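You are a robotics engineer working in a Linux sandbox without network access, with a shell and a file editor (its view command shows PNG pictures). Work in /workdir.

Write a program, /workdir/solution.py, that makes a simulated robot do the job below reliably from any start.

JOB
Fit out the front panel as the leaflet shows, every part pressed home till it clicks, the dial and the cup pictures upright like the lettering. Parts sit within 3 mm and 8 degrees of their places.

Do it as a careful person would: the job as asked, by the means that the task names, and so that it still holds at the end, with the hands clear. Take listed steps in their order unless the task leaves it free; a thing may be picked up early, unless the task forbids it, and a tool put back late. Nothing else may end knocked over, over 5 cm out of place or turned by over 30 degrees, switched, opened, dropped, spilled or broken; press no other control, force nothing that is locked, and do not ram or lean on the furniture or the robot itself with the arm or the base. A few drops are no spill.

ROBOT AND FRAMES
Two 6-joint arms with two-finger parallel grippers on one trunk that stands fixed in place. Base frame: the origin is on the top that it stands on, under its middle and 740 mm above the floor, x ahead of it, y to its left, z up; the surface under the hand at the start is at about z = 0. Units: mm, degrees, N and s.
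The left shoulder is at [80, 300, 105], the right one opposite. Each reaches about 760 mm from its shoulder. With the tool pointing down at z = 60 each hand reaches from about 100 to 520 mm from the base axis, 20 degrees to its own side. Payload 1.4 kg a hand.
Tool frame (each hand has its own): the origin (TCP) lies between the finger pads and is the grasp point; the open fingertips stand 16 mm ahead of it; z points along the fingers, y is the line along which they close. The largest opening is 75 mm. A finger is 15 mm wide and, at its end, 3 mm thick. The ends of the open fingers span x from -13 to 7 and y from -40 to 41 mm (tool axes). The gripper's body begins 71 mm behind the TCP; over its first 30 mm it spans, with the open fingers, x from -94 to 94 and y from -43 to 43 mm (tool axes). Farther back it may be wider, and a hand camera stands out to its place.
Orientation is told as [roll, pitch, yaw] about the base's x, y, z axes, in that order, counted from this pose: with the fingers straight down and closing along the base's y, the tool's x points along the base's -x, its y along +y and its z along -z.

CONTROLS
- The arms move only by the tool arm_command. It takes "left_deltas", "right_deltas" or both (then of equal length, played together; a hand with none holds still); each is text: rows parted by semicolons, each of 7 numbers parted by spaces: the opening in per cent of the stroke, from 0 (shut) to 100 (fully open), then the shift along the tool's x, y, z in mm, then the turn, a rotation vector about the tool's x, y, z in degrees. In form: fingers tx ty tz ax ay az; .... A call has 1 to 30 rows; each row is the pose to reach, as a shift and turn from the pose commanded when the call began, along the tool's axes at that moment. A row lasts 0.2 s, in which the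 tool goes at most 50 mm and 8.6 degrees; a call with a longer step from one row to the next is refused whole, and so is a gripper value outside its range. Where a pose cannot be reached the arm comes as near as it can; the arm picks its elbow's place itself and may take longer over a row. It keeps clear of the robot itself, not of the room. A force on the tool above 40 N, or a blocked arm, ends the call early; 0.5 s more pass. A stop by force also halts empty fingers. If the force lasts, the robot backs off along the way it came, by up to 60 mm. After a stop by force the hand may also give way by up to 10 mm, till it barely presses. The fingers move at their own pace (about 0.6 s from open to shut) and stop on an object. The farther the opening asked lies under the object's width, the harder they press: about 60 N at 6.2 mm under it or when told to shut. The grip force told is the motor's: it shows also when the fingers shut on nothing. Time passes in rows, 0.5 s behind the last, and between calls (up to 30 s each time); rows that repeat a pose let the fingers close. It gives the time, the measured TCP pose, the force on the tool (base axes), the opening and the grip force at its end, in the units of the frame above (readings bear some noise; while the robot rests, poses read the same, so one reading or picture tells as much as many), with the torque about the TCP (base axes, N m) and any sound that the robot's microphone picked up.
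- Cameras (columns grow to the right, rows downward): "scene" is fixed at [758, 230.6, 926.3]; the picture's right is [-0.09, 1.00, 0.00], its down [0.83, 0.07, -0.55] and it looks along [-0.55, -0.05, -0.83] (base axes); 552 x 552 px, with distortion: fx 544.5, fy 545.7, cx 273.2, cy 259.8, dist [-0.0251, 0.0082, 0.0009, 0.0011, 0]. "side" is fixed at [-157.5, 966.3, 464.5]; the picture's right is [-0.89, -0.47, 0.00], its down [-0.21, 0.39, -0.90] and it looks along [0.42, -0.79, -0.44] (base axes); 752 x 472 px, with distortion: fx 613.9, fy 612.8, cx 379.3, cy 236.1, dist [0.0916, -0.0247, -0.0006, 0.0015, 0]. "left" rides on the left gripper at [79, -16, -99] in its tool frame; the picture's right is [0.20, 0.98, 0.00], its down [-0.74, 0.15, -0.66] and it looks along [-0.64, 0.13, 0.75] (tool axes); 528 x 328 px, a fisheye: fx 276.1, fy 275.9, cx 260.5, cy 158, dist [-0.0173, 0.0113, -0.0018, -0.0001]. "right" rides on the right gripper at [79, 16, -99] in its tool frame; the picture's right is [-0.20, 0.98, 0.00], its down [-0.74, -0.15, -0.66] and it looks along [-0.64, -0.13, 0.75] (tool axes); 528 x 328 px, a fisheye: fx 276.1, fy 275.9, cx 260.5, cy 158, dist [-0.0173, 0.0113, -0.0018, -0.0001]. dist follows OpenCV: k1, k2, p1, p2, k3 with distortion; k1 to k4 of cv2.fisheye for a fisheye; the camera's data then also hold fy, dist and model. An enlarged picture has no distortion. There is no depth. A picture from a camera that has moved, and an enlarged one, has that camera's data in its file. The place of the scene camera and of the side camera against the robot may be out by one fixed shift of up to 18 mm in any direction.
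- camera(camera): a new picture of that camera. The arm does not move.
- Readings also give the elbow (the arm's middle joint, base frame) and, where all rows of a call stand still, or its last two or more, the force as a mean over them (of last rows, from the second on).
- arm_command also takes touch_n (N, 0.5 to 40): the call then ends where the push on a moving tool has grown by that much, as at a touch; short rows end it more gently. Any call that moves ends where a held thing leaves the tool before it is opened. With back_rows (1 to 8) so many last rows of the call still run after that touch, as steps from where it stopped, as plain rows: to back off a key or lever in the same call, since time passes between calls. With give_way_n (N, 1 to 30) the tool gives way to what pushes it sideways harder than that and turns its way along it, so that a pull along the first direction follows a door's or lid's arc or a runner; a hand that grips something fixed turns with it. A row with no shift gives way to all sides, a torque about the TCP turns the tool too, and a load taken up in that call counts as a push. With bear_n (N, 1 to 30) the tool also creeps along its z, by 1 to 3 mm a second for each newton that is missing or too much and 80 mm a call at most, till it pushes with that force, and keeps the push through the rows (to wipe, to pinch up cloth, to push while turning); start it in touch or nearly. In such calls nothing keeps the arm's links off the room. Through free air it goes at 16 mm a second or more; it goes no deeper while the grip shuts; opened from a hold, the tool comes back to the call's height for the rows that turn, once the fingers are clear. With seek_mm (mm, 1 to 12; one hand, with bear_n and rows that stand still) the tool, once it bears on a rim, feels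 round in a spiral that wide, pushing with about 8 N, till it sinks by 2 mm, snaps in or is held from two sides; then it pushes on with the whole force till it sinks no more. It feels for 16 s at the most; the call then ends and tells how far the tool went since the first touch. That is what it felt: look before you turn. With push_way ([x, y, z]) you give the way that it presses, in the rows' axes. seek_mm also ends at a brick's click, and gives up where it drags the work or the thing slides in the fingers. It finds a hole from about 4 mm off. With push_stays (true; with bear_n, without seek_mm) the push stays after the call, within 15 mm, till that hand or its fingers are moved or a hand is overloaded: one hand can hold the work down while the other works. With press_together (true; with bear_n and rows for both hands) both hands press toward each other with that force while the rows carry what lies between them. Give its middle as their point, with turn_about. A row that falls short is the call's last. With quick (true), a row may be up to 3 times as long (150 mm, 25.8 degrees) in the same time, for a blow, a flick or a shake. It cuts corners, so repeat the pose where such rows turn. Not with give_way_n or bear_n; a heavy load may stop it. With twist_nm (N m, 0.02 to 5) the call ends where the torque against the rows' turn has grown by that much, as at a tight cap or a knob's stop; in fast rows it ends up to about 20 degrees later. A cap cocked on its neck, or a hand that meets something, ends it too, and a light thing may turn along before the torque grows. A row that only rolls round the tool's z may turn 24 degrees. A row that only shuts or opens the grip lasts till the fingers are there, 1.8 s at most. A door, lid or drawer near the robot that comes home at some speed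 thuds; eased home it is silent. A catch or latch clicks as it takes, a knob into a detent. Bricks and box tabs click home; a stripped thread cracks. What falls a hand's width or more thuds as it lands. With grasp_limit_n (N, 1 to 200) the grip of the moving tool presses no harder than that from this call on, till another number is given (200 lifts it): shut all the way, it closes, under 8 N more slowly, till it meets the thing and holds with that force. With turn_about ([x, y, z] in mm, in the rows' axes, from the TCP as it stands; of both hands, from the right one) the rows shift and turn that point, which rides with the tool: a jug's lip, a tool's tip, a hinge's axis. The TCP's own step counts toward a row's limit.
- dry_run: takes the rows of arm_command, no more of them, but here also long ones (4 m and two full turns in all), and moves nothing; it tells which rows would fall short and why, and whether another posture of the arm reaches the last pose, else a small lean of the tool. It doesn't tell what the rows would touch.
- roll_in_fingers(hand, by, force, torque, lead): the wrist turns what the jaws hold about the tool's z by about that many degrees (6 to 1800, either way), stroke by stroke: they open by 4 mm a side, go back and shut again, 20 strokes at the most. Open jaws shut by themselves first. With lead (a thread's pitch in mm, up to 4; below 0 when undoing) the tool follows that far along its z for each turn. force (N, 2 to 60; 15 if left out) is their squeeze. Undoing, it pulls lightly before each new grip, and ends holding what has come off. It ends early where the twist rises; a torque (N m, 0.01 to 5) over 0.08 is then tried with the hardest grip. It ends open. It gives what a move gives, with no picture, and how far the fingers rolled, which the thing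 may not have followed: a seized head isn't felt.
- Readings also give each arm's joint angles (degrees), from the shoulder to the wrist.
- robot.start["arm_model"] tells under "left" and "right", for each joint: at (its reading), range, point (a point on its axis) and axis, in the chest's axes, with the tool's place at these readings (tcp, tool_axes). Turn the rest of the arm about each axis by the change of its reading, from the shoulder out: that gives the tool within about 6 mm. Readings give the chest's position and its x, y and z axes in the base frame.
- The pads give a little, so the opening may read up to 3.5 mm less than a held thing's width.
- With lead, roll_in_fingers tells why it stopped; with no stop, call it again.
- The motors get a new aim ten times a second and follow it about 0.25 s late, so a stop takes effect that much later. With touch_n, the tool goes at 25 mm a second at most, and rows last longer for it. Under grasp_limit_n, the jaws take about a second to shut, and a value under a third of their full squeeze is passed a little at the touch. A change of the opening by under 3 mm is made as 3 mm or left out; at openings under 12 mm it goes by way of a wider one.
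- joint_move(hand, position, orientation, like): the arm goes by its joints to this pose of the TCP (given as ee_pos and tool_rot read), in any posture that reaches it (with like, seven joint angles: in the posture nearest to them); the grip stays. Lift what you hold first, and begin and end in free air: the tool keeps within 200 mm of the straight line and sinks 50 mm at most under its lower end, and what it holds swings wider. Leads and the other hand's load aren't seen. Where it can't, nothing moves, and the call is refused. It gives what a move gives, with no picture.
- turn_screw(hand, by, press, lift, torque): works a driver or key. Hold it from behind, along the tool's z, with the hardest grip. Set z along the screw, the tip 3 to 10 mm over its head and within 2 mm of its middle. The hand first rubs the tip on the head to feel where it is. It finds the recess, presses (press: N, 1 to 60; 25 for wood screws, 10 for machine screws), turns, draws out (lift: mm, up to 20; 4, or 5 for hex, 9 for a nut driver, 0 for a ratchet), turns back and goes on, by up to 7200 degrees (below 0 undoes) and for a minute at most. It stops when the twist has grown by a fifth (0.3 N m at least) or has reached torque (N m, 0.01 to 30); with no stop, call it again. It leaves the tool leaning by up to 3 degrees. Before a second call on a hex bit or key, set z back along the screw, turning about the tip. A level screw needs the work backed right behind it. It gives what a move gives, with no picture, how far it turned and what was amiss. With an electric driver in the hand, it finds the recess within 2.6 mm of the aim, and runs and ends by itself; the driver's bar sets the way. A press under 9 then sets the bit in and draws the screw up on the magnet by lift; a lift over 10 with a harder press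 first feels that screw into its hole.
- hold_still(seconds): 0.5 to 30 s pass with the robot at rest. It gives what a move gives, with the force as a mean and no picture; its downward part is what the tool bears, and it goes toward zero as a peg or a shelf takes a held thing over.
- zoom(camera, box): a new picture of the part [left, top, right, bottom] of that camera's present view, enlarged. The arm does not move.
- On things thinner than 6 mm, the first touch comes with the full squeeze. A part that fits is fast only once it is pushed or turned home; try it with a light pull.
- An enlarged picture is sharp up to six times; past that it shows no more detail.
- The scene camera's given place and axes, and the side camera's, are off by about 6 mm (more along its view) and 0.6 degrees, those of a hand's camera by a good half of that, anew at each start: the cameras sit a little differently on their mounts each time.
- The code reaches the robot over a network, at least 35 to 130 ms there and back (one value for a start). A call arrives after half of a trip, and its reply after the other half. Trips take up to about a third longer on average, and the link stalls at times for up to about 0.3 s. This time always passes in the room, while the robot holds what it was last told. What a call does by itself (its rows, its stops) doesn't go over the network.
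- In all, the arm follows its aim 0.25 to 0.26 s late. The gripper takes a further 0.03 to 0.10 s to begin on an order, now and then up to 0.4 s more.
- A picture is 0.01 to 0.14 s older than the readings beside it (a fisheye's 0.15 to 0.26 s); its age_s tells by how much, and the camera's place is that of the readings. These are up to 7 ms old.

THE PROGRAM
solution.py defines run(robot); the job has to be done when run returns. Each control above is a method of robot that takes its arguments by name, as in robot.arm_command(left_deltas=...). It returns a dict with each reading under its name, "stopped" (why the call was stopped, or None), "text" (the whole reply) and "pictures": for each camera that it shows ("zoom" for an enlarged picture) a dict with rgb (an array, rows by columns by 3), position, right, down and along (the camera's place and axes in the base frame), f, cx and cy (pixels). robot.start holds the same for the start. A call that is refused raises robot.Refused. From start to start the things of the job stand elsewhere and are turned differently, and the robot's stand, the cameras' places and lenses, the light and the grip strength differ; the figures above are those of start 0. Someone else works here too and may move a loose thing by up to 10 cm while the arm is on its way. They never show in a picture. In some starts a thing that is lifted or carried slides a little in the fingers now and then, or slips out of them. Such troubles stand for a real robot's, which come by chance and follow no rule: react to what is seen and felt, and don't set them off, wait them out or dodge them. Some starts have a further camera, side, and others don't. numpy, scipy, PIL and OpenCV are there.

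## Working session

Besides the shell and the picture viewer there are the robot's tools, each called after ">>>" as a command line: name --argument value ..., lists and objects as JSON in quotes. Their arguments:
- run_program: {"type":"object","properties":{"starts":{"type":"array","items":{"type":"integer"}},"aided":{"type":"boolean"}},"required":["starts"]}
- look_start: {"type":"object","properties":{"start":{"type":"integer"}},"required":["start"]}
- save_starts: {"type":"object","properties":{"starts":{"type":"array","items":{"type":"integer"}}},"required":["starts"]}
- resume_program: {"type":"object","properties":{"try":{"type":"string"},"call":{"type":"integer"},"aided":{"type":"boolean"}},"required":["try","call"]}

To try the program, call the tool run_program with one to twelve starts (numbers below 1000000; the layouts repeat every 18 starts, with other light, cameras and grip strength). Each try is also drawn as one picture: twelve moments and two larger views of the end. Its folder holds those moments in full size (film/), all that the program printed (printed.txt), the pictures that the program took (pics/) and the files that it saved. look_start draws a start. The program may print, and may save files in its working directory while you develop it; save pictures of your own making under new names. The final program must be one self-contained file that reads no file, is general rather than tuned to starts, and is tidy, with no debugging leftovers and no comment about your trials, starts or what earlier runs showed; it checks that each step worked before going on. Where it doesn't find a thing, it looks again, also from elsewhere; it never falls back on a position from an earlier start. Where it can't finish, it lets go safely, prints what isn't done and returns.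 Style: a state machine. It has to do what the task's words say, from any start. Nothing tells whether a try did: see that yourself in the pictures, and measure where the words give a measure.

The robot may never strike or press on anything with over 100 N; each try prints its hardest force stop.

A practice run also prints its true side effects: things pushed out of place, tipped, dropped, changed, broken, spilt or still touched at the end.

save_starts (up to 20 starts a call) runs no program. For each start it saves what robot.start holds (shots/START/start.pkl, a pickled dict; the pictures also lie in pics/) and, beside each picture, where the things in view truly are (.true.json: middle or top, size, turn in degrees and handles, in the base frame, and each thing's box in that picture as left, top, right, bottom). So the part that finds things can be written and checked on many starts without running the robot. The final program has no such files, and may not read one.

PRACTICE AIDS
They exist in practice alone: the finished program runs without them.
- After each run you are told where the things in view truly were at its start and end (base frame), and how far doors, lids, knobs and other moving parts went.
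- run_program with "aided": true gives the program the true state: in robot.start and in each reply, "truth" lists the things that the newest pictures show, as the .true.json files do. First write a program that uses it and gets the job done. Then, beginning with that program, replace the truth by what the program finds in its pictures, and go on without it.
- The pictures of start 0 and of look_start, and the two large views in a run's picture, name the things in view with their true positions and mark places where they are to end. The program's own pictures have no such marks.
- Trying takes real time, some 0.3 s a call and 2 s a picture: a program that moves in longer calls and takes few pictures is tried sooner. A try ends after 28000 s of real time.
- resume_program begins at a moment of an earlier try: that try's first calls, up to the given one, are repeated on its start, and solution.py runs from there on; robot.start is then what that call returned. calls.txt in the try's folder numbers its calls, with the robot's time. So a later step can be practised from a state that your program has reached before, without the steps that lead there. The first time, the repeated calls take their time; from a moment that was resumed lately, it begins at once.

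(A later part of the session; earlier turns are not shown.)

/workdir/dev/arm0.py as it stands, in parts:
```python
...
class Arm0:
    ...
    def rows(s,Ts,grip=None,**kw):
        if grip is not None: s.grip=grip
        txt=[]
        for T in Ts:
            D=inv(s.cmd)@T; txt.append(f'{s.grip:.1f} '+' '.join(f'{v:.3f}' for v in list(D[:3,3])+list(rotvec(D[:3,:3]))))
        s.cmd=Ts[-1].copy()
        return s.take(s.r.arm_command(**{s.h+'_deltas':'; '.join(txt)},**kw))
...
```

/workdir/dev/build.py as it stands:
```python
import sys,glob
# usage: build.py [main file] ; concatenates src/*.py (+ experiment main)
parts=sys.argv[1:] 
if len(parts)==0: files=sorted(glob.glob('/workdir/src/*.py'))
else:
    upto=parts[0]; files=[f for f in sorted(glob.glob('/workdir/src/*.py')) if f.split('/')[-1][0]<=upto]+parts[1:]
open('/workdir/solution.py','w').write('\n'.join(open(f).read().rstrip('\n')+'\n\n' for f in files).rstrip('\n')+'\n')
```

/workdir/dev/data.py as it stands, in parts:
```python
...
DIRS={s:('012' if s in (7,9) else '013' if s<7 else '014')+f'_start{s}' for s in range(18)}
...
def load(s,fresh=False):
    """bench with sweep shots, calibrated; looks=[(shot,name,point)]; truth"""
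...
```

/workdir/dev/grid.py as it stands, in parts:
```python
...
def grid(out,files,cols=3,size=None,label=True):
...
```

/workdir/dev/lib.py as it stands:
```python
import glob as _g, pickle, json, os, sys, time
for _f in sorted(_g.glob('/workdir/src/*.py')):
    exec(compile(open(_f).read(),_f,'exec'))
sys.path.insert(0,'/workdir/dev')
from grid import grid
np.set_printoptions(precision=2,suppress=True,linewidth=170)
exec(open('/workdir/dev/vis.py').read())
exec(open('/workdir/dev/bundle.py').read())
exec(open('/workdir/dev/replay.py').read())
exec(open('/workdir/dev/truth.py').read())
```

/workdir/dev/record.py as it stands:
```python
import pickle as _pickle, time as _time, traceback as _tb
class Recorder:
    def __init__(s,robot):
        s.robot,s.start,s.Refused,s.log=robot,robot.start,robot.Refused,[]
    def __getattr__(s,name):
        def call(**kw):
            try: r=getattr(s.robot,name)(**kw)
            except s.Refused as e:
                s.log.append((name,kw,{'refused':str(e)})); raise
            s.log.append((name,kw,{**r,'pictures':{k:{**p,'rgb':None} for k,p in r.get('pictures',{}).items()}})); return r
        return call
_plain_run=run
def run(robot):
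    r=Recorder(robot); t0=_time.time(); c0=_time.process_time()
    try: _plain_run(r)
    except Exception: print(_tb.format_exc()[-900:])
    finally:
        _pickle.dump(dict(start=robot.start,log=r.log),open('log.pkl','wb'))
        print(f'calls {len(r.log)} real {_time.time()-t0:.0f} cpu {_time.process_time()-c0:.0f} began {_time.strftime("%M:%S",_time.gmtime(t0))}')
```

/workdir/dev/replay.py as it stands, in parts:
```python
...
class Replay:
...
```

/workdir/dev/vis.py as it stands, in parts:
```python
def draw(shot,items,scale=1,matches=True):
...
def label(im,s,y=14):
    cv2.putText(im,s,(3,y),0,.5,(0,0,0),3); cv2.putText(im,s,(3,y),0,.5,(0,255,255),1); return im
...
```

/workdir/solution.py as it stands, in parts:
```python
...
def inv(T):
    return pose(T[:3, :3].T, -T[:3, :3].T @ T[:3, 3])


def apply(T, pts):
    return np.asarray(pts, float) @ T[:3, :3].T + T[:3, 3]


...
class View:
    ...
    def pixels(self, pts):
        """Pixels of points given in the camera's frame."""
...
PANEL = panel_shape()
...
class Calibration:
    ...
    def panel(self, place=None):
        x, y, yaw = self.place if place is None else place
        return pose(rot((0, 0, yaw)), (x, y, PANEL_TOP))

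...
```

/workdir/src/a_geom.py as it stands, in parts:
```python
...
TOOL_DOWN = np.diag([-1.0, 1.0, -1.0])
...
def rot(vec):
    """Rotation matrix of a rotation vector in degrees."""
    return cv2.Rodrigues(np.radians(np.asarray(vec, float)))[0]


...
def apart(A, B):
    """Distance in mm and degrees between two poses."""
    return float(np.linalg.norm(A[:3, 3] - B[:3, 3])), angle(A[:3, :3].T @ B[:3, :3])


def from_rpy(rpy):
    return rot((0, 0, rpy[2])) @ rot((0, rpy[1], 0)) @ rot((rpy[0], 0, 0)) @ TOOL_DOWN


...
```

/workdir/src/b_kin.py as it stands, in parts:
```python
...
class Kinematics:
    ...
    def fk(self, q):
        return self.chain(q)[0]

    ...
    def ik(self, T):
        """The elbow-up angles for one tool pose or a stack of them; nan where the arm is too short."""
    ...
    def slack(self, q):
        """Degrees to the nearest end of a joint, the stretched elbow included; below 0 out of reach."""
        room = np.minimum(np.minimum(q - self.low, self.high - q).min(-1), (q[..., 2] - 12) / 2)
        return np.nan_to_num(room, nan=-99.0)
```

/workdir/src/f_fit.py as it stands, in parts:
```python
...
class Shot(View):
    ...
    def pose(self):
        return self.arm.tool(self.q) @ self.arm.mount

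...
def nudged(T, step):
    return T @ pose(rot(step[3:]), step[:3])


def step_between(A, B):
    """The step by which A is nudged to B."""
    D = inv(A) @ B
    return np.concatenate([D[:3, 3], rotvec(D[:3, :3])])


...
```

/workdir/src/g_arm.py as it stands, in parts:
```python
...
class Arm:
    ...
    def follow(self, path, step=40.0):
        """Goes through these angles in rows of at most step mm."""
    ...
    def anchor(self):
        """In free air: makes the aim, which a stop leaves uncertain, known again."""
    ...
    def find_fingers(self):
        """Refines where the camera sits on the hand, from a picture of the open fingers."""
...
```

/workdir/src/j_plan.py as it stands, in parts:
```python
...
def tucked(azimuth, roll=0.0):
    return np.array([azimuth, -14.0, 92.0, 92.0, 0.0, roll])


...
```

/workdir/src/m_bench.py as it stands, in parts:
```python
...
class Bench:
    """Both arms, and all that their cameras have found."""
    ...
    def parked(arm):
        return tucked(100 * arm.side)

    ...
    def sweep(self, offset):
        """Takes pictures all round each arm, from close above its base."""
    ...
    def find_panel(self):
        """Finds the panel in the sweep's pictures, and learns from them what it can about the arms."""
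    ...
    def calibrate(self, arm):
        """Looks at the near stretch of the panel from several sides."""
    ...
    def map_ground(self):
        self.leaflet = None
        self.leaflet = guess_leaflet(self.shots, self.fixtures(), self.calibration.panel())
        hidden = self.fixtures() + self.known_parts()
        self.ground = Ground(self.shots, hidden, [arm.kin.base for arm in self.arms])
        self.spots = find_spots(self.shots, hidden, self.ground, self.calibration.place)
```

View /workdir/start0/pics/000_scene.png

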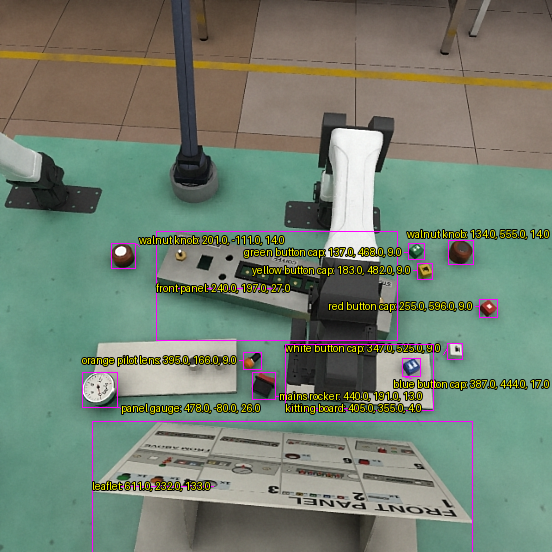

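View /workdir/pics/h.png

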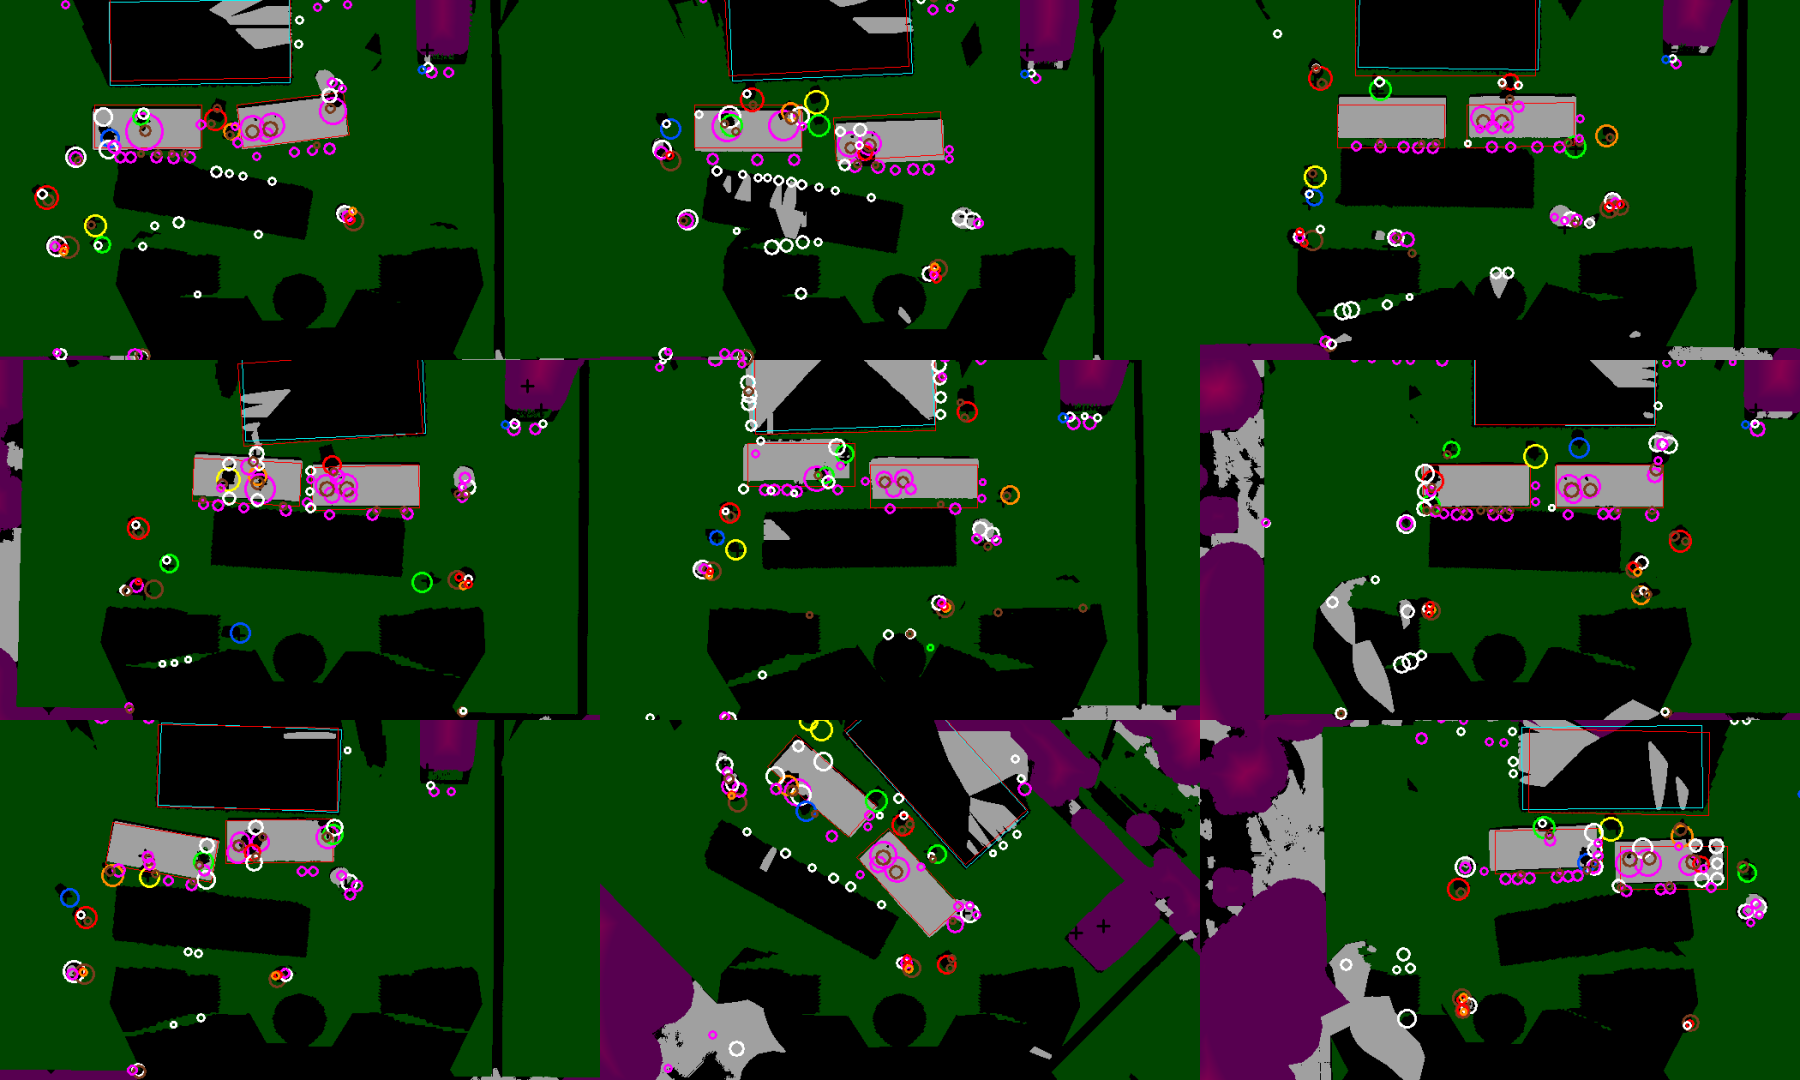

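```bash
cd /workdir && cat dev/vis.py dev/truth.py; ls runs; ls runs/013_start2 runs/013_start2/pics | head -70 | tr '\n' ' '; cat runs/013_start2/printed.txt; cat runs/014_start8/printed.txt
```

```text
def draw(shot,items,scale=1,matches=True):
    im=cv2.resize(shot.rgb[:,:,::-1],None,fx=scale,fy=scale,interpolation=cv2.INTER_CUBIC).copy()
    for it in items:
        shape,T=it[:2]; col=it[2] if len(it)>2 else (255,0,255)
        d=max(60,np.linalg.norm(T[:3,3]) if shape.radius<100 else 150)
        e,s=shape.outline(inv(T)[:3,3],4*d/shot.f[0]/scale); P=apply(T,shape.on_edges(e,s)[0]); P=P[P[:,2]>10]
        for u in (shot.pixels(P)+0.5)*scale-0.5:
            if abs(u).max()<3000: cv2.circle(im,(int(round(u[0]*16)),int(round(u[1]*16))),10,col,-1,cv2.LINE_AA,4)
    return im
def label(im,s,y=14):
    cv2.putText(im,s,(3,y),0,.5,(0,0,0),3); cv2.putText(im,s,(3,y),0,.5,(0,255,255),1); return im
def calibrate(build,P,names,obs,prior_sig=3.0,reaches=(5,3,2),step=2.0,rounds=3,screens=None,verbose=True):
    """obs: list of dict(shots,T,prior); adjusts the params P[names] and the poses."""
    P=dict(P); P0=dict(P)
    for it in range(rounds):
        shape=build(P); H=np.zeros((len(names),)*2); g=np.zeros(len(names)); sup=[]
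        alt=[build({**P,n:P[n]+0.01}) for n in names]
        for o in obs:
            f=Fit(o['shots'],shape,o['T'],o['prior'],reaches,step,o.get('screens',())); o['T']=f.T; o['fit']=f; sup.append(f.support)
            if f.support<0.3: continue
            R=[];J=[];W=[];K=[]
            for m in f.matches:
                r,j=m.residuals(f.T); R.append(r);J.append(j);W.append(m.weight/(1+(r/1.0)**2)**2)
                K.append(np.array([(((m.shot.pixels(apply(f.T,a.on_edges(m.edge,m.share)[0]))-m.target)*m.normal).sum(1)-r)/0.01 for a in alt]).T)
            r,J,W,K=map(np.concatenate,(R,J,W,K))
            p=o['prior'](f.T); Jp=np.array([(o['prior'](nudged(f.T,.01*e))-p)/.01 for e in np.eye(6)]).T
            A=J.T@(J*W[:,None])+Jp.T@Jp+1e-6*np.eye(6); B=J.T@(K*W[:,None]); Ai=np.linalg.inv(A)
            H+=K.T@(K*W[:,None])-B.T@Ai@B; g+=K.T@(W*r)-B.T@Ai@(J.T@(W*r)+Jp.T@p)
        H+=np.eye(len(names))/prior_sig**2; g+=np.array([P[n]-P0[n] for n in names])/prior_sig**2
        d=-np.linalg.solve(H,g)
        for n,x in zip(names,d): P[n]+=x
        if verbose: print('support',round(np.mean(sup),3),'maxstep',round(abs(d).max(),2))
    sd=np.sqrt(np.diag(np.linalg.inv(H)))
    print(' '.join(f'{n}={P[n]:.2f}({s:.2f})' for n,s in zip(names,sd)))
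    return P
import glob
def truth_of(s):
    out={}
    for f in sorted(glob.glob(f'/workdir/shots/{s}/pics/*.true.json')):
        for t in json.load(open(f))['things']:
            out[(t['name'],tuple(t['centre']))]=t
    return list(out.values())
002_start13
003_start13
004_start13
005_start13
006_start2
006_start7
006_start9
007_start10
007_start14
008_start10
008_start14
009_start14
010_start14
011_start0
011_start7
012_start7
012_start9
013_start0
013_start1
013_start2
013_start3
013_start4
013_start5
013_start6
013_start8
014_start10
014_start11
014_start12
014_start13
014_start14
014_start15
014_start16
014_start17
014_start8
runs/013_start2: calls.txt film film.png log.pkl looks.pkl pics printed.txt solution.py  runs/013_start2/pics: 000_left.json 000_left.png 000_right.json 000_right.png 000_scene.json 000_scene.png 000_side.json 000_side.png 004_zoom.json 004_zoom.png 008_zoom.json 008_zoom.png 010_zoom.json 010_zoom.png 012_zoom.json 012_zoom.png 015_zoom.json 015_zoom.png 017_zoom.json 017_zoom.png 019_zoom.json 019_zoom.png 022_zoom.json 022_zoom.png 024_zoom.json 024_zoom.png 026_zoom.json 026_zoom.png 029_zoom.json 029_zoom.png 031_zoom.json 031_zoom.png 033_zoom.json 033_zoom.png 036_zoom.json 036_zoom.png 039_zoom.json 039_zoom.png 042_zoom.json 042_zoom.png 044_zoom.json 044_zoom.png 046_zoom.json 046_zoom.png 049_zoom.json 049_zoom.png 051_zoom.json 051_zoom.png 053_zoom.json 053_zoom.png 056_zoom.json 056_zoom.png 058_zoom.json 058_zoom.png 060_zoom.json 060_zoom.png 063_zoom.json 063_zoom.png 065_zoom.json True 11
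calls 107 real 208 cpu 23 began 48:11
walnut knob no free way
spot white no free way
True 11
calls 101 real 171 cpu 22 began 15:12
```

```bash
cd /workdir && cat > /tmp/t.py <<'E'
exec(open('/workdir/dev/data.py').read())
for s in (2,8):
    r=Replay(DIRS[s]); x=pickle.load(open(r.dir+'/looks.pkl','rb'))
    print(s,len(r.files),sum(n=='zoom' for n,k,_ in r.log),[(n,name[:8]) for n,name,p in x['looks']])
    print([f.split('/')[-1][:3] for f in r.files][-18:])
    b,looks,truth=load(s)
    ims=[label(l[0].rgb[:,:,::-1].copy(),l[1]) for l in looks]
    grid(f'/workdir/pics/l{s}.png',ims,8,200)
grid('/workdir/pics/g.png',['/workdir/pics/l2.png','/workdir/pics/l8.png'],1,label=False)
E
python3 /tmp/t.py
```

```text
2 49 49 [(75, 'walnut k'), (77, 'panel ga'), (79, 'orange p'), (81, 'green pi'), (83, 'mains ro'), (85, 'spot dar'), (87, 'spot dar'), (91, 'green bu'), (93, 'red butt'), (95, 'yellow b'), (97, 'blue but'), (100, 'white bu'), (102, 'walnut k'), (104, 'spot whi'), (106, 'leaflet')]
['084', '087', '089', '092', '094', '096', '099', '101', '103', '106', '111', '113', '116', '118', '122', '124', '126', '128']
8 47 47 [(75, 'walnut k'), (77, 'panel ga'), (79, 'green pi'), (81, 'mains ro'), (83, 'orange p'), (85, 'spot whi'), (87, 'spot dar'), (89, 'yellow b'), (91, 'blue but'), (93, 'green bu'), (95, 'white bu'), (97, 'red butt'), (100, 'leaflet')]
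['076', '082', '085', '087', '090', '093', '095', '098', '100', '103', '105', '107', '110', '113', '115', '117', '119', '123']
```

View /workdir/pics/g.png

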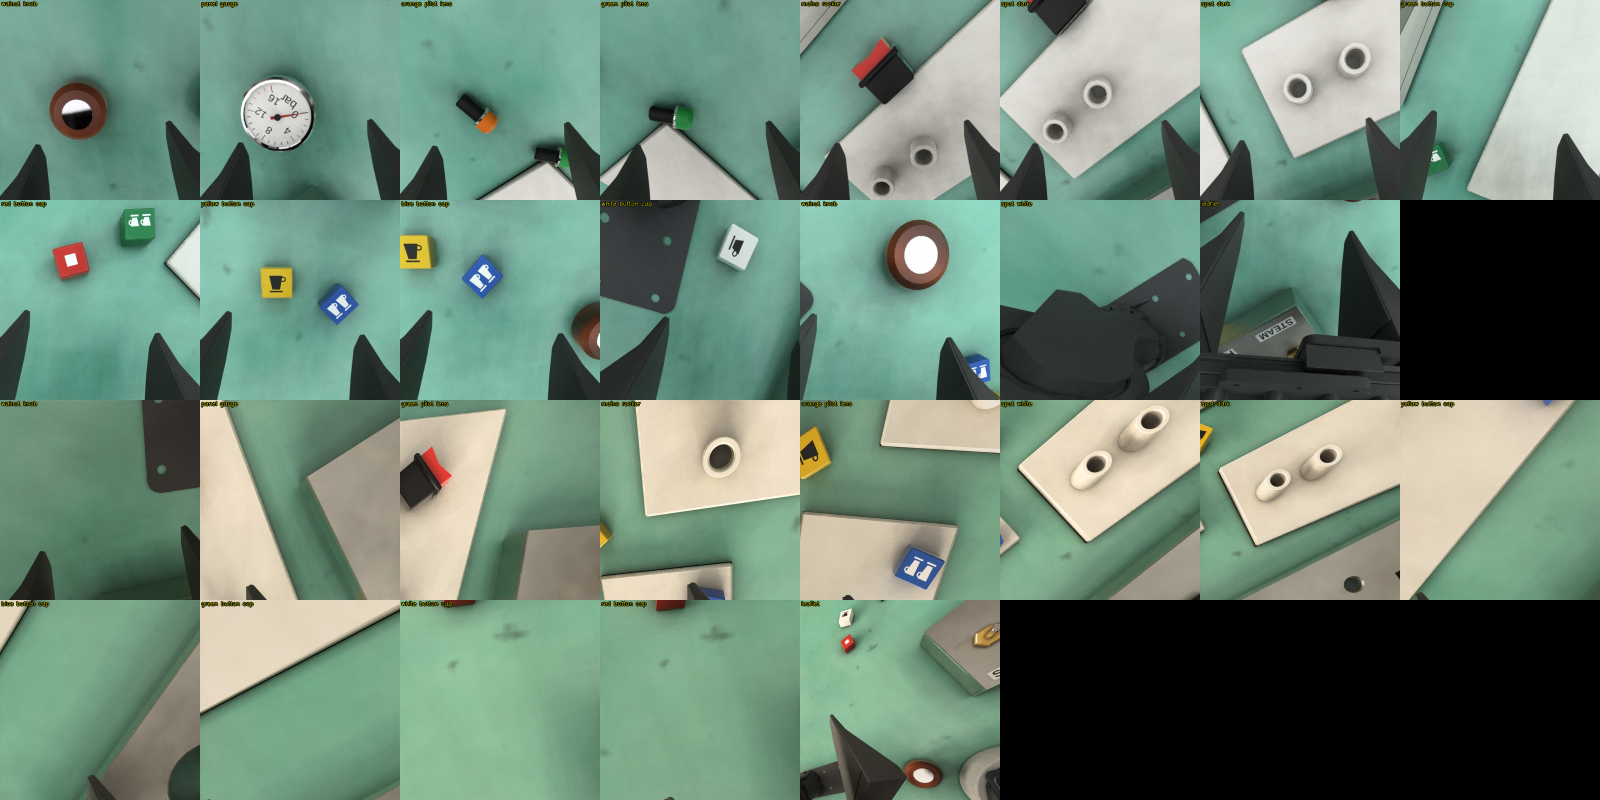

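```bash
cd /workdir && cat > /tmp/t.py <<'E'
exec(open('/workdir/dev/data.py').read())
for s in (8,):
    b,looks,truth=load(s)
    print(b.c['oks'],b.c['p0'],b.c['place'],[a.errors for a in b.arms])
    ims=[]
    for shot,name,p in looks+[(x,'cal',None) for x in b.cal_shots]:
        im=draw(shot,[(PANEL,inv(shot.pose)@b.calibration.panel())])
        for t in truth:
            u=shot.pixels(apply(inv(shot.pose),t['centre']))
            if abs(u).max()<2000: cv2.drawMarker(im,(int(u[0]),int(u[1])),(0,0,255),0,30,3)
        ims.append(label(im,name))
    grid(f'/workdir/pics/g.png',ims,7,250)
print([ (t['name'],t['centre'],t['yaw']) for t in truth if 'panel' in t['name']])
E
python3 /tmp/t.py; diff runs/014_start8/solution.py <(python3 - <<'E'
import glob
print('\n'.join(open(f).read().rstrip('\n')+'\n\n' for f in sorted(glob.glob('/workdir/src/*.py'))))
E
) | head -80
```

```text
[True, True, True, True, True, True, True, True] [ 211.91 -216.89  278.05] [ 212.2  -217.04  277.97] [array([ 2.32,  0.11, -0.66,  1.5 ,  1.1 ,  2.35,  0.  ,  0.04,  0.16,  0.35,  1.02,  1.7 ]), array([ 1.94, -0.13, -1.27, -2.47,  0.79,  1.93,  0.  ,  0.04,  0.11,  0.2 ,  1.07,  1.7 ])]
[('front panel', [202.0, -222.0, 27.0], -84.0), ('panel gauge', [232.0, -578.0, 18.0], -167.0)]
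1476,1520d1475
< def run(robot):
<     import pickle
<     b=Bench(robot)
<     for a in b.arms:
<         a.anchor(); a.follow([tucked(0),b.parked(a)]); a.find_fingers()
<     b.sweep(0); ok=b.find_panel(); b.map_ground()
<     for a in b.arms: b.calibrate(a)
<     b.map_ground()
<     truth={}
<     for r in [robot.start]+[x[2] for x in robot.log]:
<         for t in r.get('truth',[]):
<             if not any(k[0]==t['name'] and np.hypot(*(np.array(k[1])-t['centre'])[:2])<(30 if 'knob' in t['name'] or 'board' in t['name'] else 999) for k in truth): truth[t['name'],tuple(t['centre'])]=t
<     parts=[t for t in truth.values() if any(w in t['name'] for w in ('button cap','gauge','pilot lens','rocker','walnut')) and np.hypot(*t['centre'][:2])<800]
<     rng=np.random.default_rng(0); jobs=[(t['name'],np.array(t['centre'])+[*rng.normal(0,5,2),0]) for t in parts]
<     for s in b.spots:
<         if len(jobs)<len(parts)+3 and min(np.hypot(*(s.point-p)[:2]) for n,p in jobs)>45: jobs.append(('spot '+s.cue,s.point))
<     jobs.sort(key=lambda j:math.atan2(j[1][1],j[1][0])); looks=[]
<     for n,p in jobs:
<         try: a=b.view(p); a.look(p,130); looks.append((len(robot.log)-1,n,p))
<         except Blocked as e: print(n,e)
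<     if b.leaflet is not None:
<         a=b.arms[int(b.leaflet[1,3]<0)]; p=apply(b.leaflet,(0,85,170)); az=math.degrees(math.atan2(*(p-a.kin.base)[1::-1]))
<         a.opening=OPEN; b.travel(a,np.array([az,-14,76,85,0,0.])); a.look(p,500); looks.append((len(robot.log)-1,'leaflet',p))
<     pickle.dump(dict(looks=looks,truth=list(truth.values())),open('looks.pkl','wb')); print(ok,len(parts))
< 
< 
< import pickle as _pickle, time as _time, traceback as _tb
< class Recorder:
<     def __init__(s,robot):
<         s.robot,s.start,s.Refused,s.log=robot,robot.start,robot.Refused,[]
<     def __getattr__(s,name):
<         def call(**kw):
<             try: r=getattr(s.robot,name)(**kw)
<             except s.Refused as e:
<                 s.log.append((name,kw,{'refused':str(e)})); raise
<             s.log.append((name,kw,{**r,'pictures':{k:{**p,'rgb':None} for k,p in r.get('pictures',{}).items()}})); return r
<         return call
< _plain_run=run
< def run(robot):
<     r=Recorder(robot); t0=_time.time(); c0=_time.process_time()
<     try: _plain_run(r)
<     except Exception: print(_tb.format_exc()[-900:])
<     finally:
<         _pickle.dump(dict(start=robot.start,log=r.log),open('log.pkl','wb'))
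<         print(f'calls {len(r.log)} real {_time.time()-t0:.0f} cpu {_time.process_time()-c0:.0f} began {_time.strftime("%M:%S",_time.gmtime(t0))}')
```

View /workdir/pics/g.png

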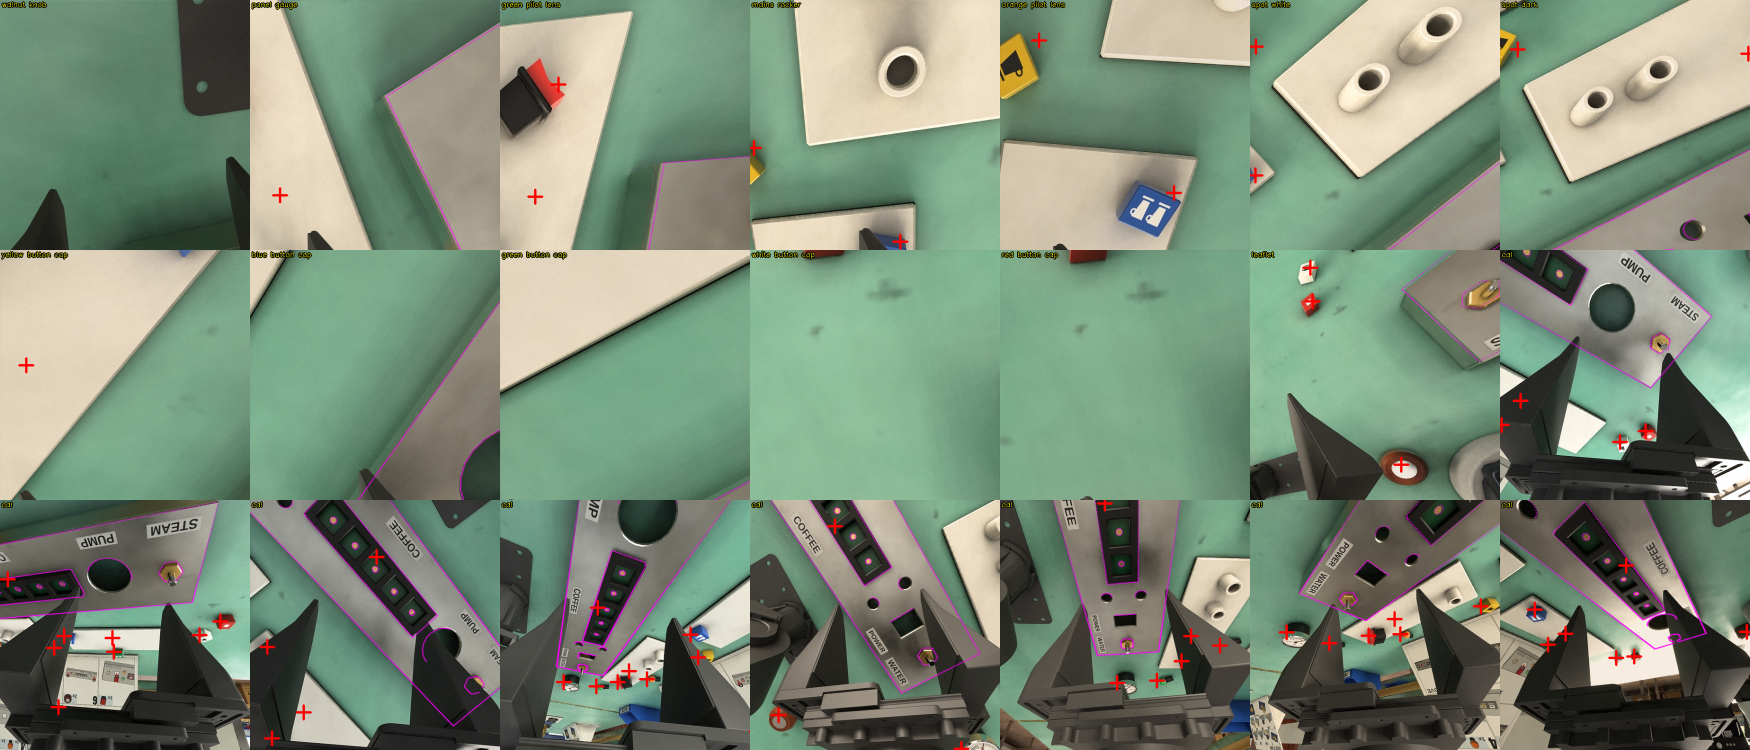

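```bash
cd /workdir && cat > /tmp/t.py <<'E'
exec(open('/workdir/dev/data.py').read())
robot=Replay(DIRS[8],strict=True)
b=Bench(robot)
try:
    for a in b.arms:
        a.anchor(); a.follow([tucked(0),b.parked(a)]); print(a.find_fingers())
    b.sweep(0); ok=b.find_panel(); print(b.calibration.place,[a.errors for a in b.arms]); b.map_ground()
    for a in b.arms: b.calibrate(a); print(b.calibration.place,[a.errors for a in b.arms])
except Diverged as e: print(e)
x=pickle.load(open(robot.dir+'/looks.pkl','rb'))
for n,name,p in x['looks']: print(n,name,p,robot.log[n][1])
for t in x['truth']: print(t['name'],t['centre'])
E
python3 /tmp/t.py
```

```text
True
True
[ 211.91 -216.89  278.05] [array([ 1.47, -0.08, -0.26,  1.08,  0.5 ,  1.47,  0.  ,  0.03,  0.15,  0.5 ,  1.  ,  1.7 ]), array([ 2.38, -0.21, -1.3 , -2.58,  1.13,  2.25,  0.  ,  0.02,  0.14,  0.51,  1.  ,  1.7 ])]
[ 212.03 -217.4   277.96] [array([ 2.28,  0.2 , -0.73,  1.52,  1.1 ,  2.33,  0.  ,  0.03,  0.16,  0.35,  1.01,  1.7 ]), array([ 2.25, -0.24, -1.28, -2.59,  1.12,  2.21,  0.  ,  0.02,  0.14,  0.53,  1.  ,  1.7 ])]
[ 212.2  -217.04  277.97] [array([ 2.32,  0.11, -0.66,  1.5 ,  1.1 ,  2.35,  0.  ,  0.04,  0.16,  0.35,  1.02,  1.7 ]), array([ 1.94, -0.13, -1.27, -2.47,  0.79,  1.93,  0.  ,  0.04,  0.11,  0.2 ,  1.07,  1.7 ])]
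75 walnut knob [ -18.64 -416.17   14.  ] {'camera': 'right', 'box': [168, 0, 349, 182]}
77 panel gauge [ 228.88 -577.79   18.  ] {'camera': 'right', 'box': [305, 0, 422, 117]}
79 green pilot lens [ 323.37 -583.09    8.  ] {'camera': 'right', 'box': [389, 0, 494, 105]}
81 mains rocker [ 356.28 -476.58   21.  ] {'camera': 'right', 'box': [278, 0, 396, 118]}
83 orange pilot lens [ 422.77 -440.66    8.  ] {'camera': 'right', 'box': [310, 0, 419, 109]}
85 spot white [ 402. -332.   14.] {'camera': 'right', 'box': [380, 0, 491, 111]}
87 spot dark [ 366. -300.   26.] {'camera': 'right', 'box': [382, 0, 500, 119]}
89 yellow button cap [ 450.2  -272.48    9.  ] {'camera': 'right', 'box': [329, 0, 438, 109]}
91 blue button cap [ 371.52 -208.26   17.  ] {'camera': 'right', 'box': [275, 0, 399, 125]}
93 green button cap [ 440.32 -112.19   17.  ] {'camera': 'right', 'box': [338, 0, 441, 103]}
95 white button cap [364.63  66.34   9.  ] {'camera': 'right', 'box': [308, 0, 404, 96]}
97 red button cap [310.48  78.67   9.  ] {'camera': 'right', 'box': [297, 0, 405, 107]}
100 leaflet [ 578.  -262.3  170. ] {'camera': 'right', 'box': [281, 0, 513, 231]}
front panel [202.0, -222.0, 27.0]
white button cap [364.0, 67.0, 9.0]
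yellow button cap [447.0, -273.0, 9.0]
green button cap [443.0, -114.0, 17.0]
blue button cap [365.0, -213.0, 17.0]
red button cap [314.0, 85.0, 9.0]
panel gauge [232.0, -578.0, 18.0]
green pilot lens [335.0, -582.0, 8.0]
orange pilot lens [429.0, -437.0, 8.0]
mains rocker [359.0, -475.0, 21.0]
walnut knob [38.0, 84.0, 14.0]
walnut knob [-18.0, -423.0, 14.0]
kitting board [355.0, -405.0, 15.0]
leaflet [578.0, -278.0, 133.0]
kitting board [394.0, -114.0, 4.0]
```

```bash
cd /workdir && cat > /tmp/t.py <<'E'
exec(open('/workdir/dev/data.py').read())
for s in (8,2):
  robot=Replay(DIRS[s]); b=Bench(robot)
  aims={h:None for h in ('left','right')}
  for n,(name,kw,r) in enumerate(robot.log):
    if name=='joint_move': aims[kw['hand']]=pose(from_rpy(kw['orientation']),kw['position']); print(n,'jm',r.get('stopped'))
    if name=='arm_command':
        h='left' if 'left_deltas' in kw else 'right'; rows=[[float(v) for v in x.split()] for x in kw[h+'_deltas'].split(';')]
        a0=aims[h]; aims[h]=nudged(aims[h],np.array(rows[-1][1:]))
        T=pose(from_rpy(r[h+'_tool_rot']),r[h+'_ee_pos']); d=apart(T,aims[h])
        extra=[l for l in r['text'].splitlines() if not any(l.startswith(k) for k in ('t:','left_','right_','chest'))]
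        if d[0]>12 or r['stopped'] or len(extra)>1: print(s,n,h,len(rows),np.round(d,1),r['stopped'],extra,r[h+'_joint angles'])
E
python3 /tmp/t.py | cut -c1-420 | head -30
```

```text
0 jm None
3 jm None
8 74 right 19 [109.6  36.9] None ["right hand out of reach, approached as far as the arm can: row 12 (row 12: the arm would meet the robot's body; short by 16.0 mm and 6.0 degrees)", "right joints allow a turn about the tool's z of: [180.0, -40.0]"] [-40.6, -11.4, 0.0, 132.2, 73.6, 98.3, -44.1]
8 76 right 14 [206.7  35. ] None ["right joints allow a turn about the tool's z of: [200.0, -40.0]"] [2.2, 8.4, 0.0, 102.4, 67.9, 116.3, -72.8]
8 78 right 12 [235.1  34.9] None ["right joints allow a turn about the tool's z of: [230.0, -10.0]"] [9.7, 6.9, 0.0, 106.5, 52.7, 120.8, -98.6]
8 80 right 14 [219.   35.7] None ["right joints allow a turn about the tool's z of: [200.0, -40.0]"] [20.0, 12.8, 0.0, 86.9, 74.7, 106.6, -72.5]
8 82 right 14 [242.2  35.3] None ["right joints allow a turn about the tool's z of: [210.0, -30.0]"] [27.8, 21.2, 0.0, 77.9, 74.2, 109.0, -79.7]
8 84 right 12 [199.3  35.2] None ["right joints allow a turn about the tool's z of: [230.0, -10.0]"] [55.0, 1.4, 0.0, 117.7, 50.7, 128.7, -99.6]
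8 86 right 12 [170.7  35.7] None ["right joints allow a turn about the tool's z of: [240.0, 0.0]"] [63.6, -11.8, 0.0, 131.1, 47.5, 130.3, -108.3]
8 88 right 17 [231.   35.6] None ["right joints allow a turn about the tool's z of: [210.0, -30.0]"] [53.3, 22.1, 0.0, 81.1, 71.6, 114.5, -84.3]
8 90 right 12 [187.2  35.8] None ["right joints allow a turn about the tool's z of: [190.0, -50.0]"] [68.2, 16.7, 0.0, 92.0, 73.7, 115.4, -67.9]
8 92 right 12 [227.7  35. ] None ["right joints allow a turn about the tool's z of: [210.0, -30.0]"] [79.6, 31.4, 0.0, 81.3, 68.6, 132.0, -86.4]
8 94 right 9 [238.3  33.9] None ["right hand out of reach, approached as far as the arm can: row 5 (row 5: the arm would meet the robot's body; short by 46.0 mm and 7.0 degrees)", "right joints allow a turn about the tool's z of: [210.0, -30.0]", 'the right forearm leant on something, up to 11 N'] [103.5, 34.5, 0.0, 82.1, 67.0, 139.7, -86.1]
8 96 right 17 [185.9  33.9] None ["right hand out of reach, approached as far as the arm can: row 1 (row 1: the arm would meet the robot's body; short by 40.0 mm and 6.0 degrees)", "right joints allow a turn about the tool's z of: [210.0, -30.0]", 'the right forearm leant on something, up to 5 N'] [103.5, 34.5, 0.0, 82.1, 67.0, 139.9, -86.1]
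8 98 right 17 [299.6  90.1] None ["right hand out of reach, approached as far as the arm can: row 1 (row 1: the arm would meet the robot's body; short by 39.0 mm and 7.0 degrees)", "right joints allow a turn about the tool's z of: [210.0, -30.0]", 'the right forearm leant on something, up to 5 N'] [103.5, 34.5, 0.0, 82.0, 67.0, 139.9, -86.1]
8 99 right 16 [472.1 150.4] None ['right hand out of reach, approached as far as the arm can: row 6 (row 6: the arm would meet the other arm; short by 19.0 mm and 8.0 degrees)', "right joints allow a turn about the tool's z of: [0.0, -50.0]", 'the right forearm leant on something, up to 6 N'] [96.0, 45.5, 0.0, 43.5, 86.4, 139.2, -61.9]
0 jm None
3 jm None
2 99 left 17 [33.2 11. ] None ["left hand out of reach, approached as far as the arm can: row 15 (row 15: the arm would meet the robot's body; short by 10.0 mm and 9.0 degrees)", "left joints allow a turn about the tool's z of: [0.0, 0.0]"] [65.1, -2.0, 0.0, 127.1, 79.6, 100.0, -22.1]
2 101 left 11 [32.1  5.9] None ["left hand out of reach, approached as far as the arm can: row 8 (row 8: the arm would meet the robot's body; short by 22.0 mm and 3.0 degrees)", "left joints allow a turn about the tool's z of: [0.0, -60.0]"] [-5.8, -19.9, 0.0, 143.1, 71.7, 112.0, -66.2]
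2 103 left 17 [142.3  86. ] None ["left hand out of reach, approached as far as the arm can: row 4 (row 4: the arm would meet the robot's body; short by 4.0 mm and 2.0 degrees)", "left joints allow a turn about the tool's z of: [10.0, -40.0]"] [-9.8, -17.9, 0.0, 140.2, 73.3, 107.1, -54.1]
2 105 left 22 [317.9  63.1] None ["left hand out of reach, approached as far as the arm can: row 1 (row 1: the arm would meet the robot's body; short by 12.0 mm and 7.0 degrees)", "left joints allow a turn about the tool's z of: [0.0, 0.0]"] [-9.7, -17.7, 0.0, 140.2, 73.3, 107.1, -53.8]
```

```bash
cd /workdir
cat > dev/x9.py <<'E'
def run(robot):
    import pickle
    b=Bench(robot)
    for a in b.arms:
        a.anchor(); a.follow([tucked(0),b.parked(a)])
    rng=np.random.default_rng(int(abs(sum(robot.start['left_ee_pos'])*1000+robot.start['right_ee_pos'][2]*77)))
    out=[]
    for a in b.arms:
        a.follow([tucked(0)]); n=0
        while n<90:
            mast=rng.random()<0.55
            r,az=(rng.uniform(40,170),rng.uniform(-100,100)) if mast else (rng.uniform(50,190),rng.uniform(-150,150))
            p=np.array([r*math.cos(math.radians(az)),r*math.sin(math.radians(az)),rng.uniform(12,110) if rng.random()<.4 else rng.uniform(12,30)])+(0 if mast else a.kin.base*[1,1,0])
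            T=pose(rot((0,0,rng.uniform(0,360)))@TOOL_DOWN@rot((rng.normal(0,8),rng.uniform(-42,42),0)),p)
            q=a.kin.ik(T)
            if a.kin.slack(q)<3: continue
            via=tucked(q[0]*0.8 if mast else q[0],q[5])
            path=np.vstack([np.linspace(tucked(0),via,9)[1:],np.linspace(via,(via+q)/2,5)[1:],np.linspace((via+q)/2,q,19)[1:]])
            op=rng.choice([100,100,45,70])
            text="; ".join(" ".join(f"{v:.3f}" for v in (op,*step_between(a.aim,a.kin.fk(x)))) for x in path)
            try: t=robot.dry_run(**{a.hand+'_deltas':text})['text']
            except robot.Refused as e: t='REFUSED '+str(e)
            out.append((a.hand,op,path,t)); n+=1
        a.follow([b.parked(a)])
    pickle.dump(out,open('probe.pkl','wb'))
E
python3 dev/build.py m dev/x9.py dev/record.py
```

```text
(no output)
```

>>> run_program --starts '[0,3,8,15]' --aided true

```text
start 0: the program ran to its end; ended at 41 s after 188 calls; force stops 0; side effects: none; picture: runs/015_start0/film.png
truly, at the start (base frame, mm): front panel middle [240.0, 197.0, 27.0], turned -100.0 degrees; white button cap middle [347.0, 525.0, 9.0], turned -179.0 degrees; yellow button cap middle [183.0, 482.0, 9.0], turned 22.0 degrees; green button cap middle [137.0, 468.0, 9.0], turned -48.0 degrees; blue button cap middle [387.0, 444.0, 17.0], turned -58.0 degrees; red button cap middle [255.0, 596.0, 9.0], turned -142.0 degrees; panel gauge middle [478.0, -80.0, 26.0], turned 160.0 degrees; green pilot lens middle [418.0, 366.0, 16.0], turned -168.0 degrees; orange pilot lens middle [395.0, 166.0, 9.0], turned -135.0 degrees; mains rocker middle [440.0, 191.0, 13.0], turned -20.0 degrees; walnut knob middle [134.0, 555.0, 14.0], turned 31.0 degrees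; walnut knob middle [201.0, -111.0, 14.0], turned 123.0 degrees; kitting board middle [405.0, 355.0, 4.0], turned -90.0 degrees; leaflet middle [611.0, 232.0, 133.0], turned -89.0 degrees; brass union nut middle [584.0, -297.0, 12.0], turned -91.0 degrees; brass union nut middle [584.0, -330.0, 12.0], turned -15.0 degrees
truly, at the end (base frame, mm): front panel middle [240.0, 197.0, 27.0], turned -100.0 degrees; white button cap middle [347.0, 525.0, 9.0], turned -179.0 degrees; yellow button cap middle [183.0, 482.0, 9.0], turned 22.0 degrees; green button cap middle [137.0, 468.0, 9.0], turned -48.0 degrees; blue button cap middle [387.0, 444.0, 17.0], turned -58.0 degrees; red button cap middle [255.0, 596.0, 9.0], turned -142.0 degrees; panel gauge middle [478.0, -80.0, 26.0], turned 160.0 degrees; green pilot lens middle [418.0, 366.0, 16.0], turned -168.0 degrees; orange pilot lens middle [395.0, 166.0, 9.0], turned -135.0 degrees; mains rocker middle [440.0, 191.0, 13.0], turned -20.0 degrees; walnut knob middle [134.0, 555.0, 14.0], turned 31.0 degrees; walnut knob middle [201.0, -111.0, 14.0], turned 123.0 degrees; kitting board middle [405.0, 355.0, 4.0], turned -90.0 degrees; cam ring middle [243.0, -853.0, 19.0], turned -55.0 degrees
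calls 188 real 63 cpu 1 began 36:49

start 3: the program ran to its end; ended at 39 s after 188 calls; force stops 0; side effects: none; picture: runs/015_start3/film.png
truly, at the start (base frame, mm): front panel middle [258.0, -18.0, 27.0], turned -93.0 degrees; white button cap middle [475.0, 105.0, 13.0], turned 149.0 degrees; yellow button cap middle [414.0, 169.0, 17.0], turned -159.0 degrees; green button cap middle [220.0, 310.0, 9.0], turned 128.0 degrees; blue button cap middle [57.0, 144.0, 9.0], turned 165.0 degrees; red button cap middle [304.0, 383.0, 9.0], turned -142.0 degrees; panel gauge middle [397.0, -372.0, 18.0], turned 104.0 degrees; green pilot lens middle [186.0, -298.0, 8.0], turned -100.0 degrees; orange pilot lens middle [412.0, 94.0, 16.0], turned -130.0 degrees; mains rocker middle [458.0, -68.0, 17.0], turned 8.0 degrees; walnut knob middle [155.0, 363.0, 14.0], turned -177.0 degrees; walnut knob middle [191.0, -382.0, 14.0], turned -11.0 degrees; kitting board middle [402.0, -153.0, 15.0], turned -89.0 degrees; kitting board middle [415.0, 124.0, 4.0], turned -93.0 degrees; leaflet middle [610.0, -71.0, 133.0], turned -86.0 degrees; brass union nut middle [584.0, -563.0, 12.0], turned 131.0 degrees
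truly, at the end (base frame, mm): front panel middle [258.0, -18.0, 27.0], turned -93.0 degrees; white button cap middle [475.0, 105.0, 13.0], turned 149.0 degrees; yellow button cap middle [414.0, 169.0, 17.0], turned -159.0 degrees; green button cap middle [220.0, 310.0, 9.0], turned 128.0 degrees; blue button cap middle [57.0, 144.0, 9.0], turned 165.0 degrees; red button cap middle [304.0, 383.0, 9.0], turned -142.0 degrees; panel gauge middle [397.0, -372.0, 18.0], turned 104.0 degrees; green pilot lens middle [186.0, -298.0, 8.0], turned -100.0 degrees; orange pilot lens middle [412.0, 94.0, 16.0], turned -130.0 degrees; mains rocker middle [458.0, -68.0, 17.0], turned 8.0 degrees; walnut knob middle [155.0, 363.0, 14.0], turned -177.0 degrees; walnut knob middle [191.0, -382.0, 14.0], turned -11.0 degrees
calls 188 real 62 cpu 1 began 36:49

start 8: the program ran to its end; ended at 48 s after 188 calls; force stops 0; side effects: none; picture: runs/015_start8/film.png
truly, at the start (base frame, mm): front panel middle [202.0, -222.0, 27.0], turned -84.0 degrees; white button cap middle [364.0, 67.0, 9.0], turned 53.0 degrees; yellow button cap middle [447.0, -273.0, 9.0], turned 124.0 degrees; green button cap middle [443.0, -114.0, 17.0], turned 92.0 degrees; blue button cap middle [365.0, -213.0, 17.0], turned -16.0 degrees; red button cap middle [314.0, 85.0, 9.0], turned -2.0 degrees; panel gauge middle [232.0, -578.0, 18.0], turned -167.0 degrees; green pilot lens middle [335.0, -582.0, 8.0], turned -39.0 degrees; orange pilot lens middle [429.0, -437.0, 8.0], turned -58.0 degrees; mains rocker middle [359.0, -475.0, 21.0], turned 40.0 degrees; walnut knob middle [38.0, 84.0, 14.0], turned -165.0 degrees; walnut knob middle [-18.0, -423.0, 14.0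], turned 137.0 degrees; kitting board middle [355.0, -405.0, 15.0], turned -90.0 degrees; leaflet middle [578.0, -278.0, 133.0], turned -91.0 degrees; kitting board middle [394.0, -114.0, 4.0], turned -89.0 degrees
truly, at the end (base frame, mm): front panel middle [202.0, -222.0, 27.0], turned -84.0 degrees; white button cap middle [364.0, 67.0, 9.0], turned 53.0 degrees; yellow button cap middle [447.0, -273.0, 9.0], turned 124.0 degrees; green button cap middle [443.0, -114.0, 17.0], turned 92.0 degrees; blue button cap middle [365.0, -213.0, 17.0], turned -16.0 degrees; red button cap middle [314.0, 85.0, 9.0], turned -2.0 degrees; panel gauge middle [232.0, -578.0, 18.0], turned -167.0 degrees; green pilot lens middle [335.0, -582.0, 8.0], turned -39.0 degrees; orange pilot lens middle [429.0, -437.0, 8.0], turned -58.0 degrees; mains rocker middle [359.0, -475.0, 21.0], turned 40.0 degrees; walnut knob middle [38.0, 84.0, 14.0], turned -165.0 degrees; walnut knob middle [-18.0, -423.0, 14.0], turned 137.0 degrees; kitting board middle [355.0, -405.0, 15.0], turned -90.0 degrees
calls 188 real 68 cpu 1 began 36:50

start 15: the program ran to its end; ended at 42 s after 188 calls; force stops 0; side effects: none; picture: runs/015_start15/film.png
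truly, at the start (base frame, mm): front panel middle [230.0, -231.0, 27.0], turned -93.0 degrees; white button cap middle [569.0, 36.0, 9.0], turned -17.0 degrees; yellow button cap middle [407.0, -200.0, 9.0], turned -153.0 degrees; green button cap middle [325.0, 187.0, 9.0], turned 131.0 degrees; blue button cap middle [423.0, -129.0, 17.0], turned -8.0 degrees; red button cap middle [196.0, 90.0, 9.0], turned 163.0 degrees; panel gauge middle [427.0, -485.0, 26.0], turned 69.0 degrees; green pilot lens middle [261.0, -505.0, 8.0], turned -160.0 degrees; orange pilot lens middle [338.0, -321.0, 16.0], turned 3.0 degrees; mains rocker middle [396.0, -58.0, 21.0], turned -165.0 degrees; walnut knob middle [97.0, 73.0, 14.0], turned -117.0 degrees; walnut knob middle [143.0, -545.0, 14.0], turned 135.0 degrees; kitting board middle [410.0, -385.0, 15.0], turned -68.0 degrees; leaflet middle [637.0, -240.0, 133.0], turned -88.0 degrees; kitting board middle [405.0, -45.0, 4.0], turned -90.0 degrees
truly, at the end (base frame, mm): front panel middle [230.0, -231.0, 27.0], turned -93.0 degrees; white button cap middle [569.0, 36.0, 9.0], turned -17.0 degrees; yellow button cap middle [407.0, -200.0, 9.0], turned -153.0 degrees; green button cap middle [325.0, 187.0, 9.0], turned 131.0 degrees; blue button cap middle [423.0, -129.0, 17.0], turned -8.0 degrees; red button cap middle [196.0, 90.0, 9.0], turned 163.0 degrees; panel gauge middle [427.0, -485.0, 26.0], turned 69.0 degrees; green pilot lens middle [261.0, -505.0, 8.0], turned -160.0 degrees; orange pilot lens middle [338.0, -321.0, 16.0], turned 3.0 degrees; mains rocker middle [396.0, -58.0, 21.0], turned -165.0 degrees; walnut knob middle [97.0, 73.0, 14.0], turned -117.0 degrees; walnut knob middle [143.0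, -545.0, 14.0], turned 135.0 degrees; kitting board middle [410.0, -385.0, 15.0], turned -68.0 degrees
calls 188 real 63 cpu 1 began 36:50
```

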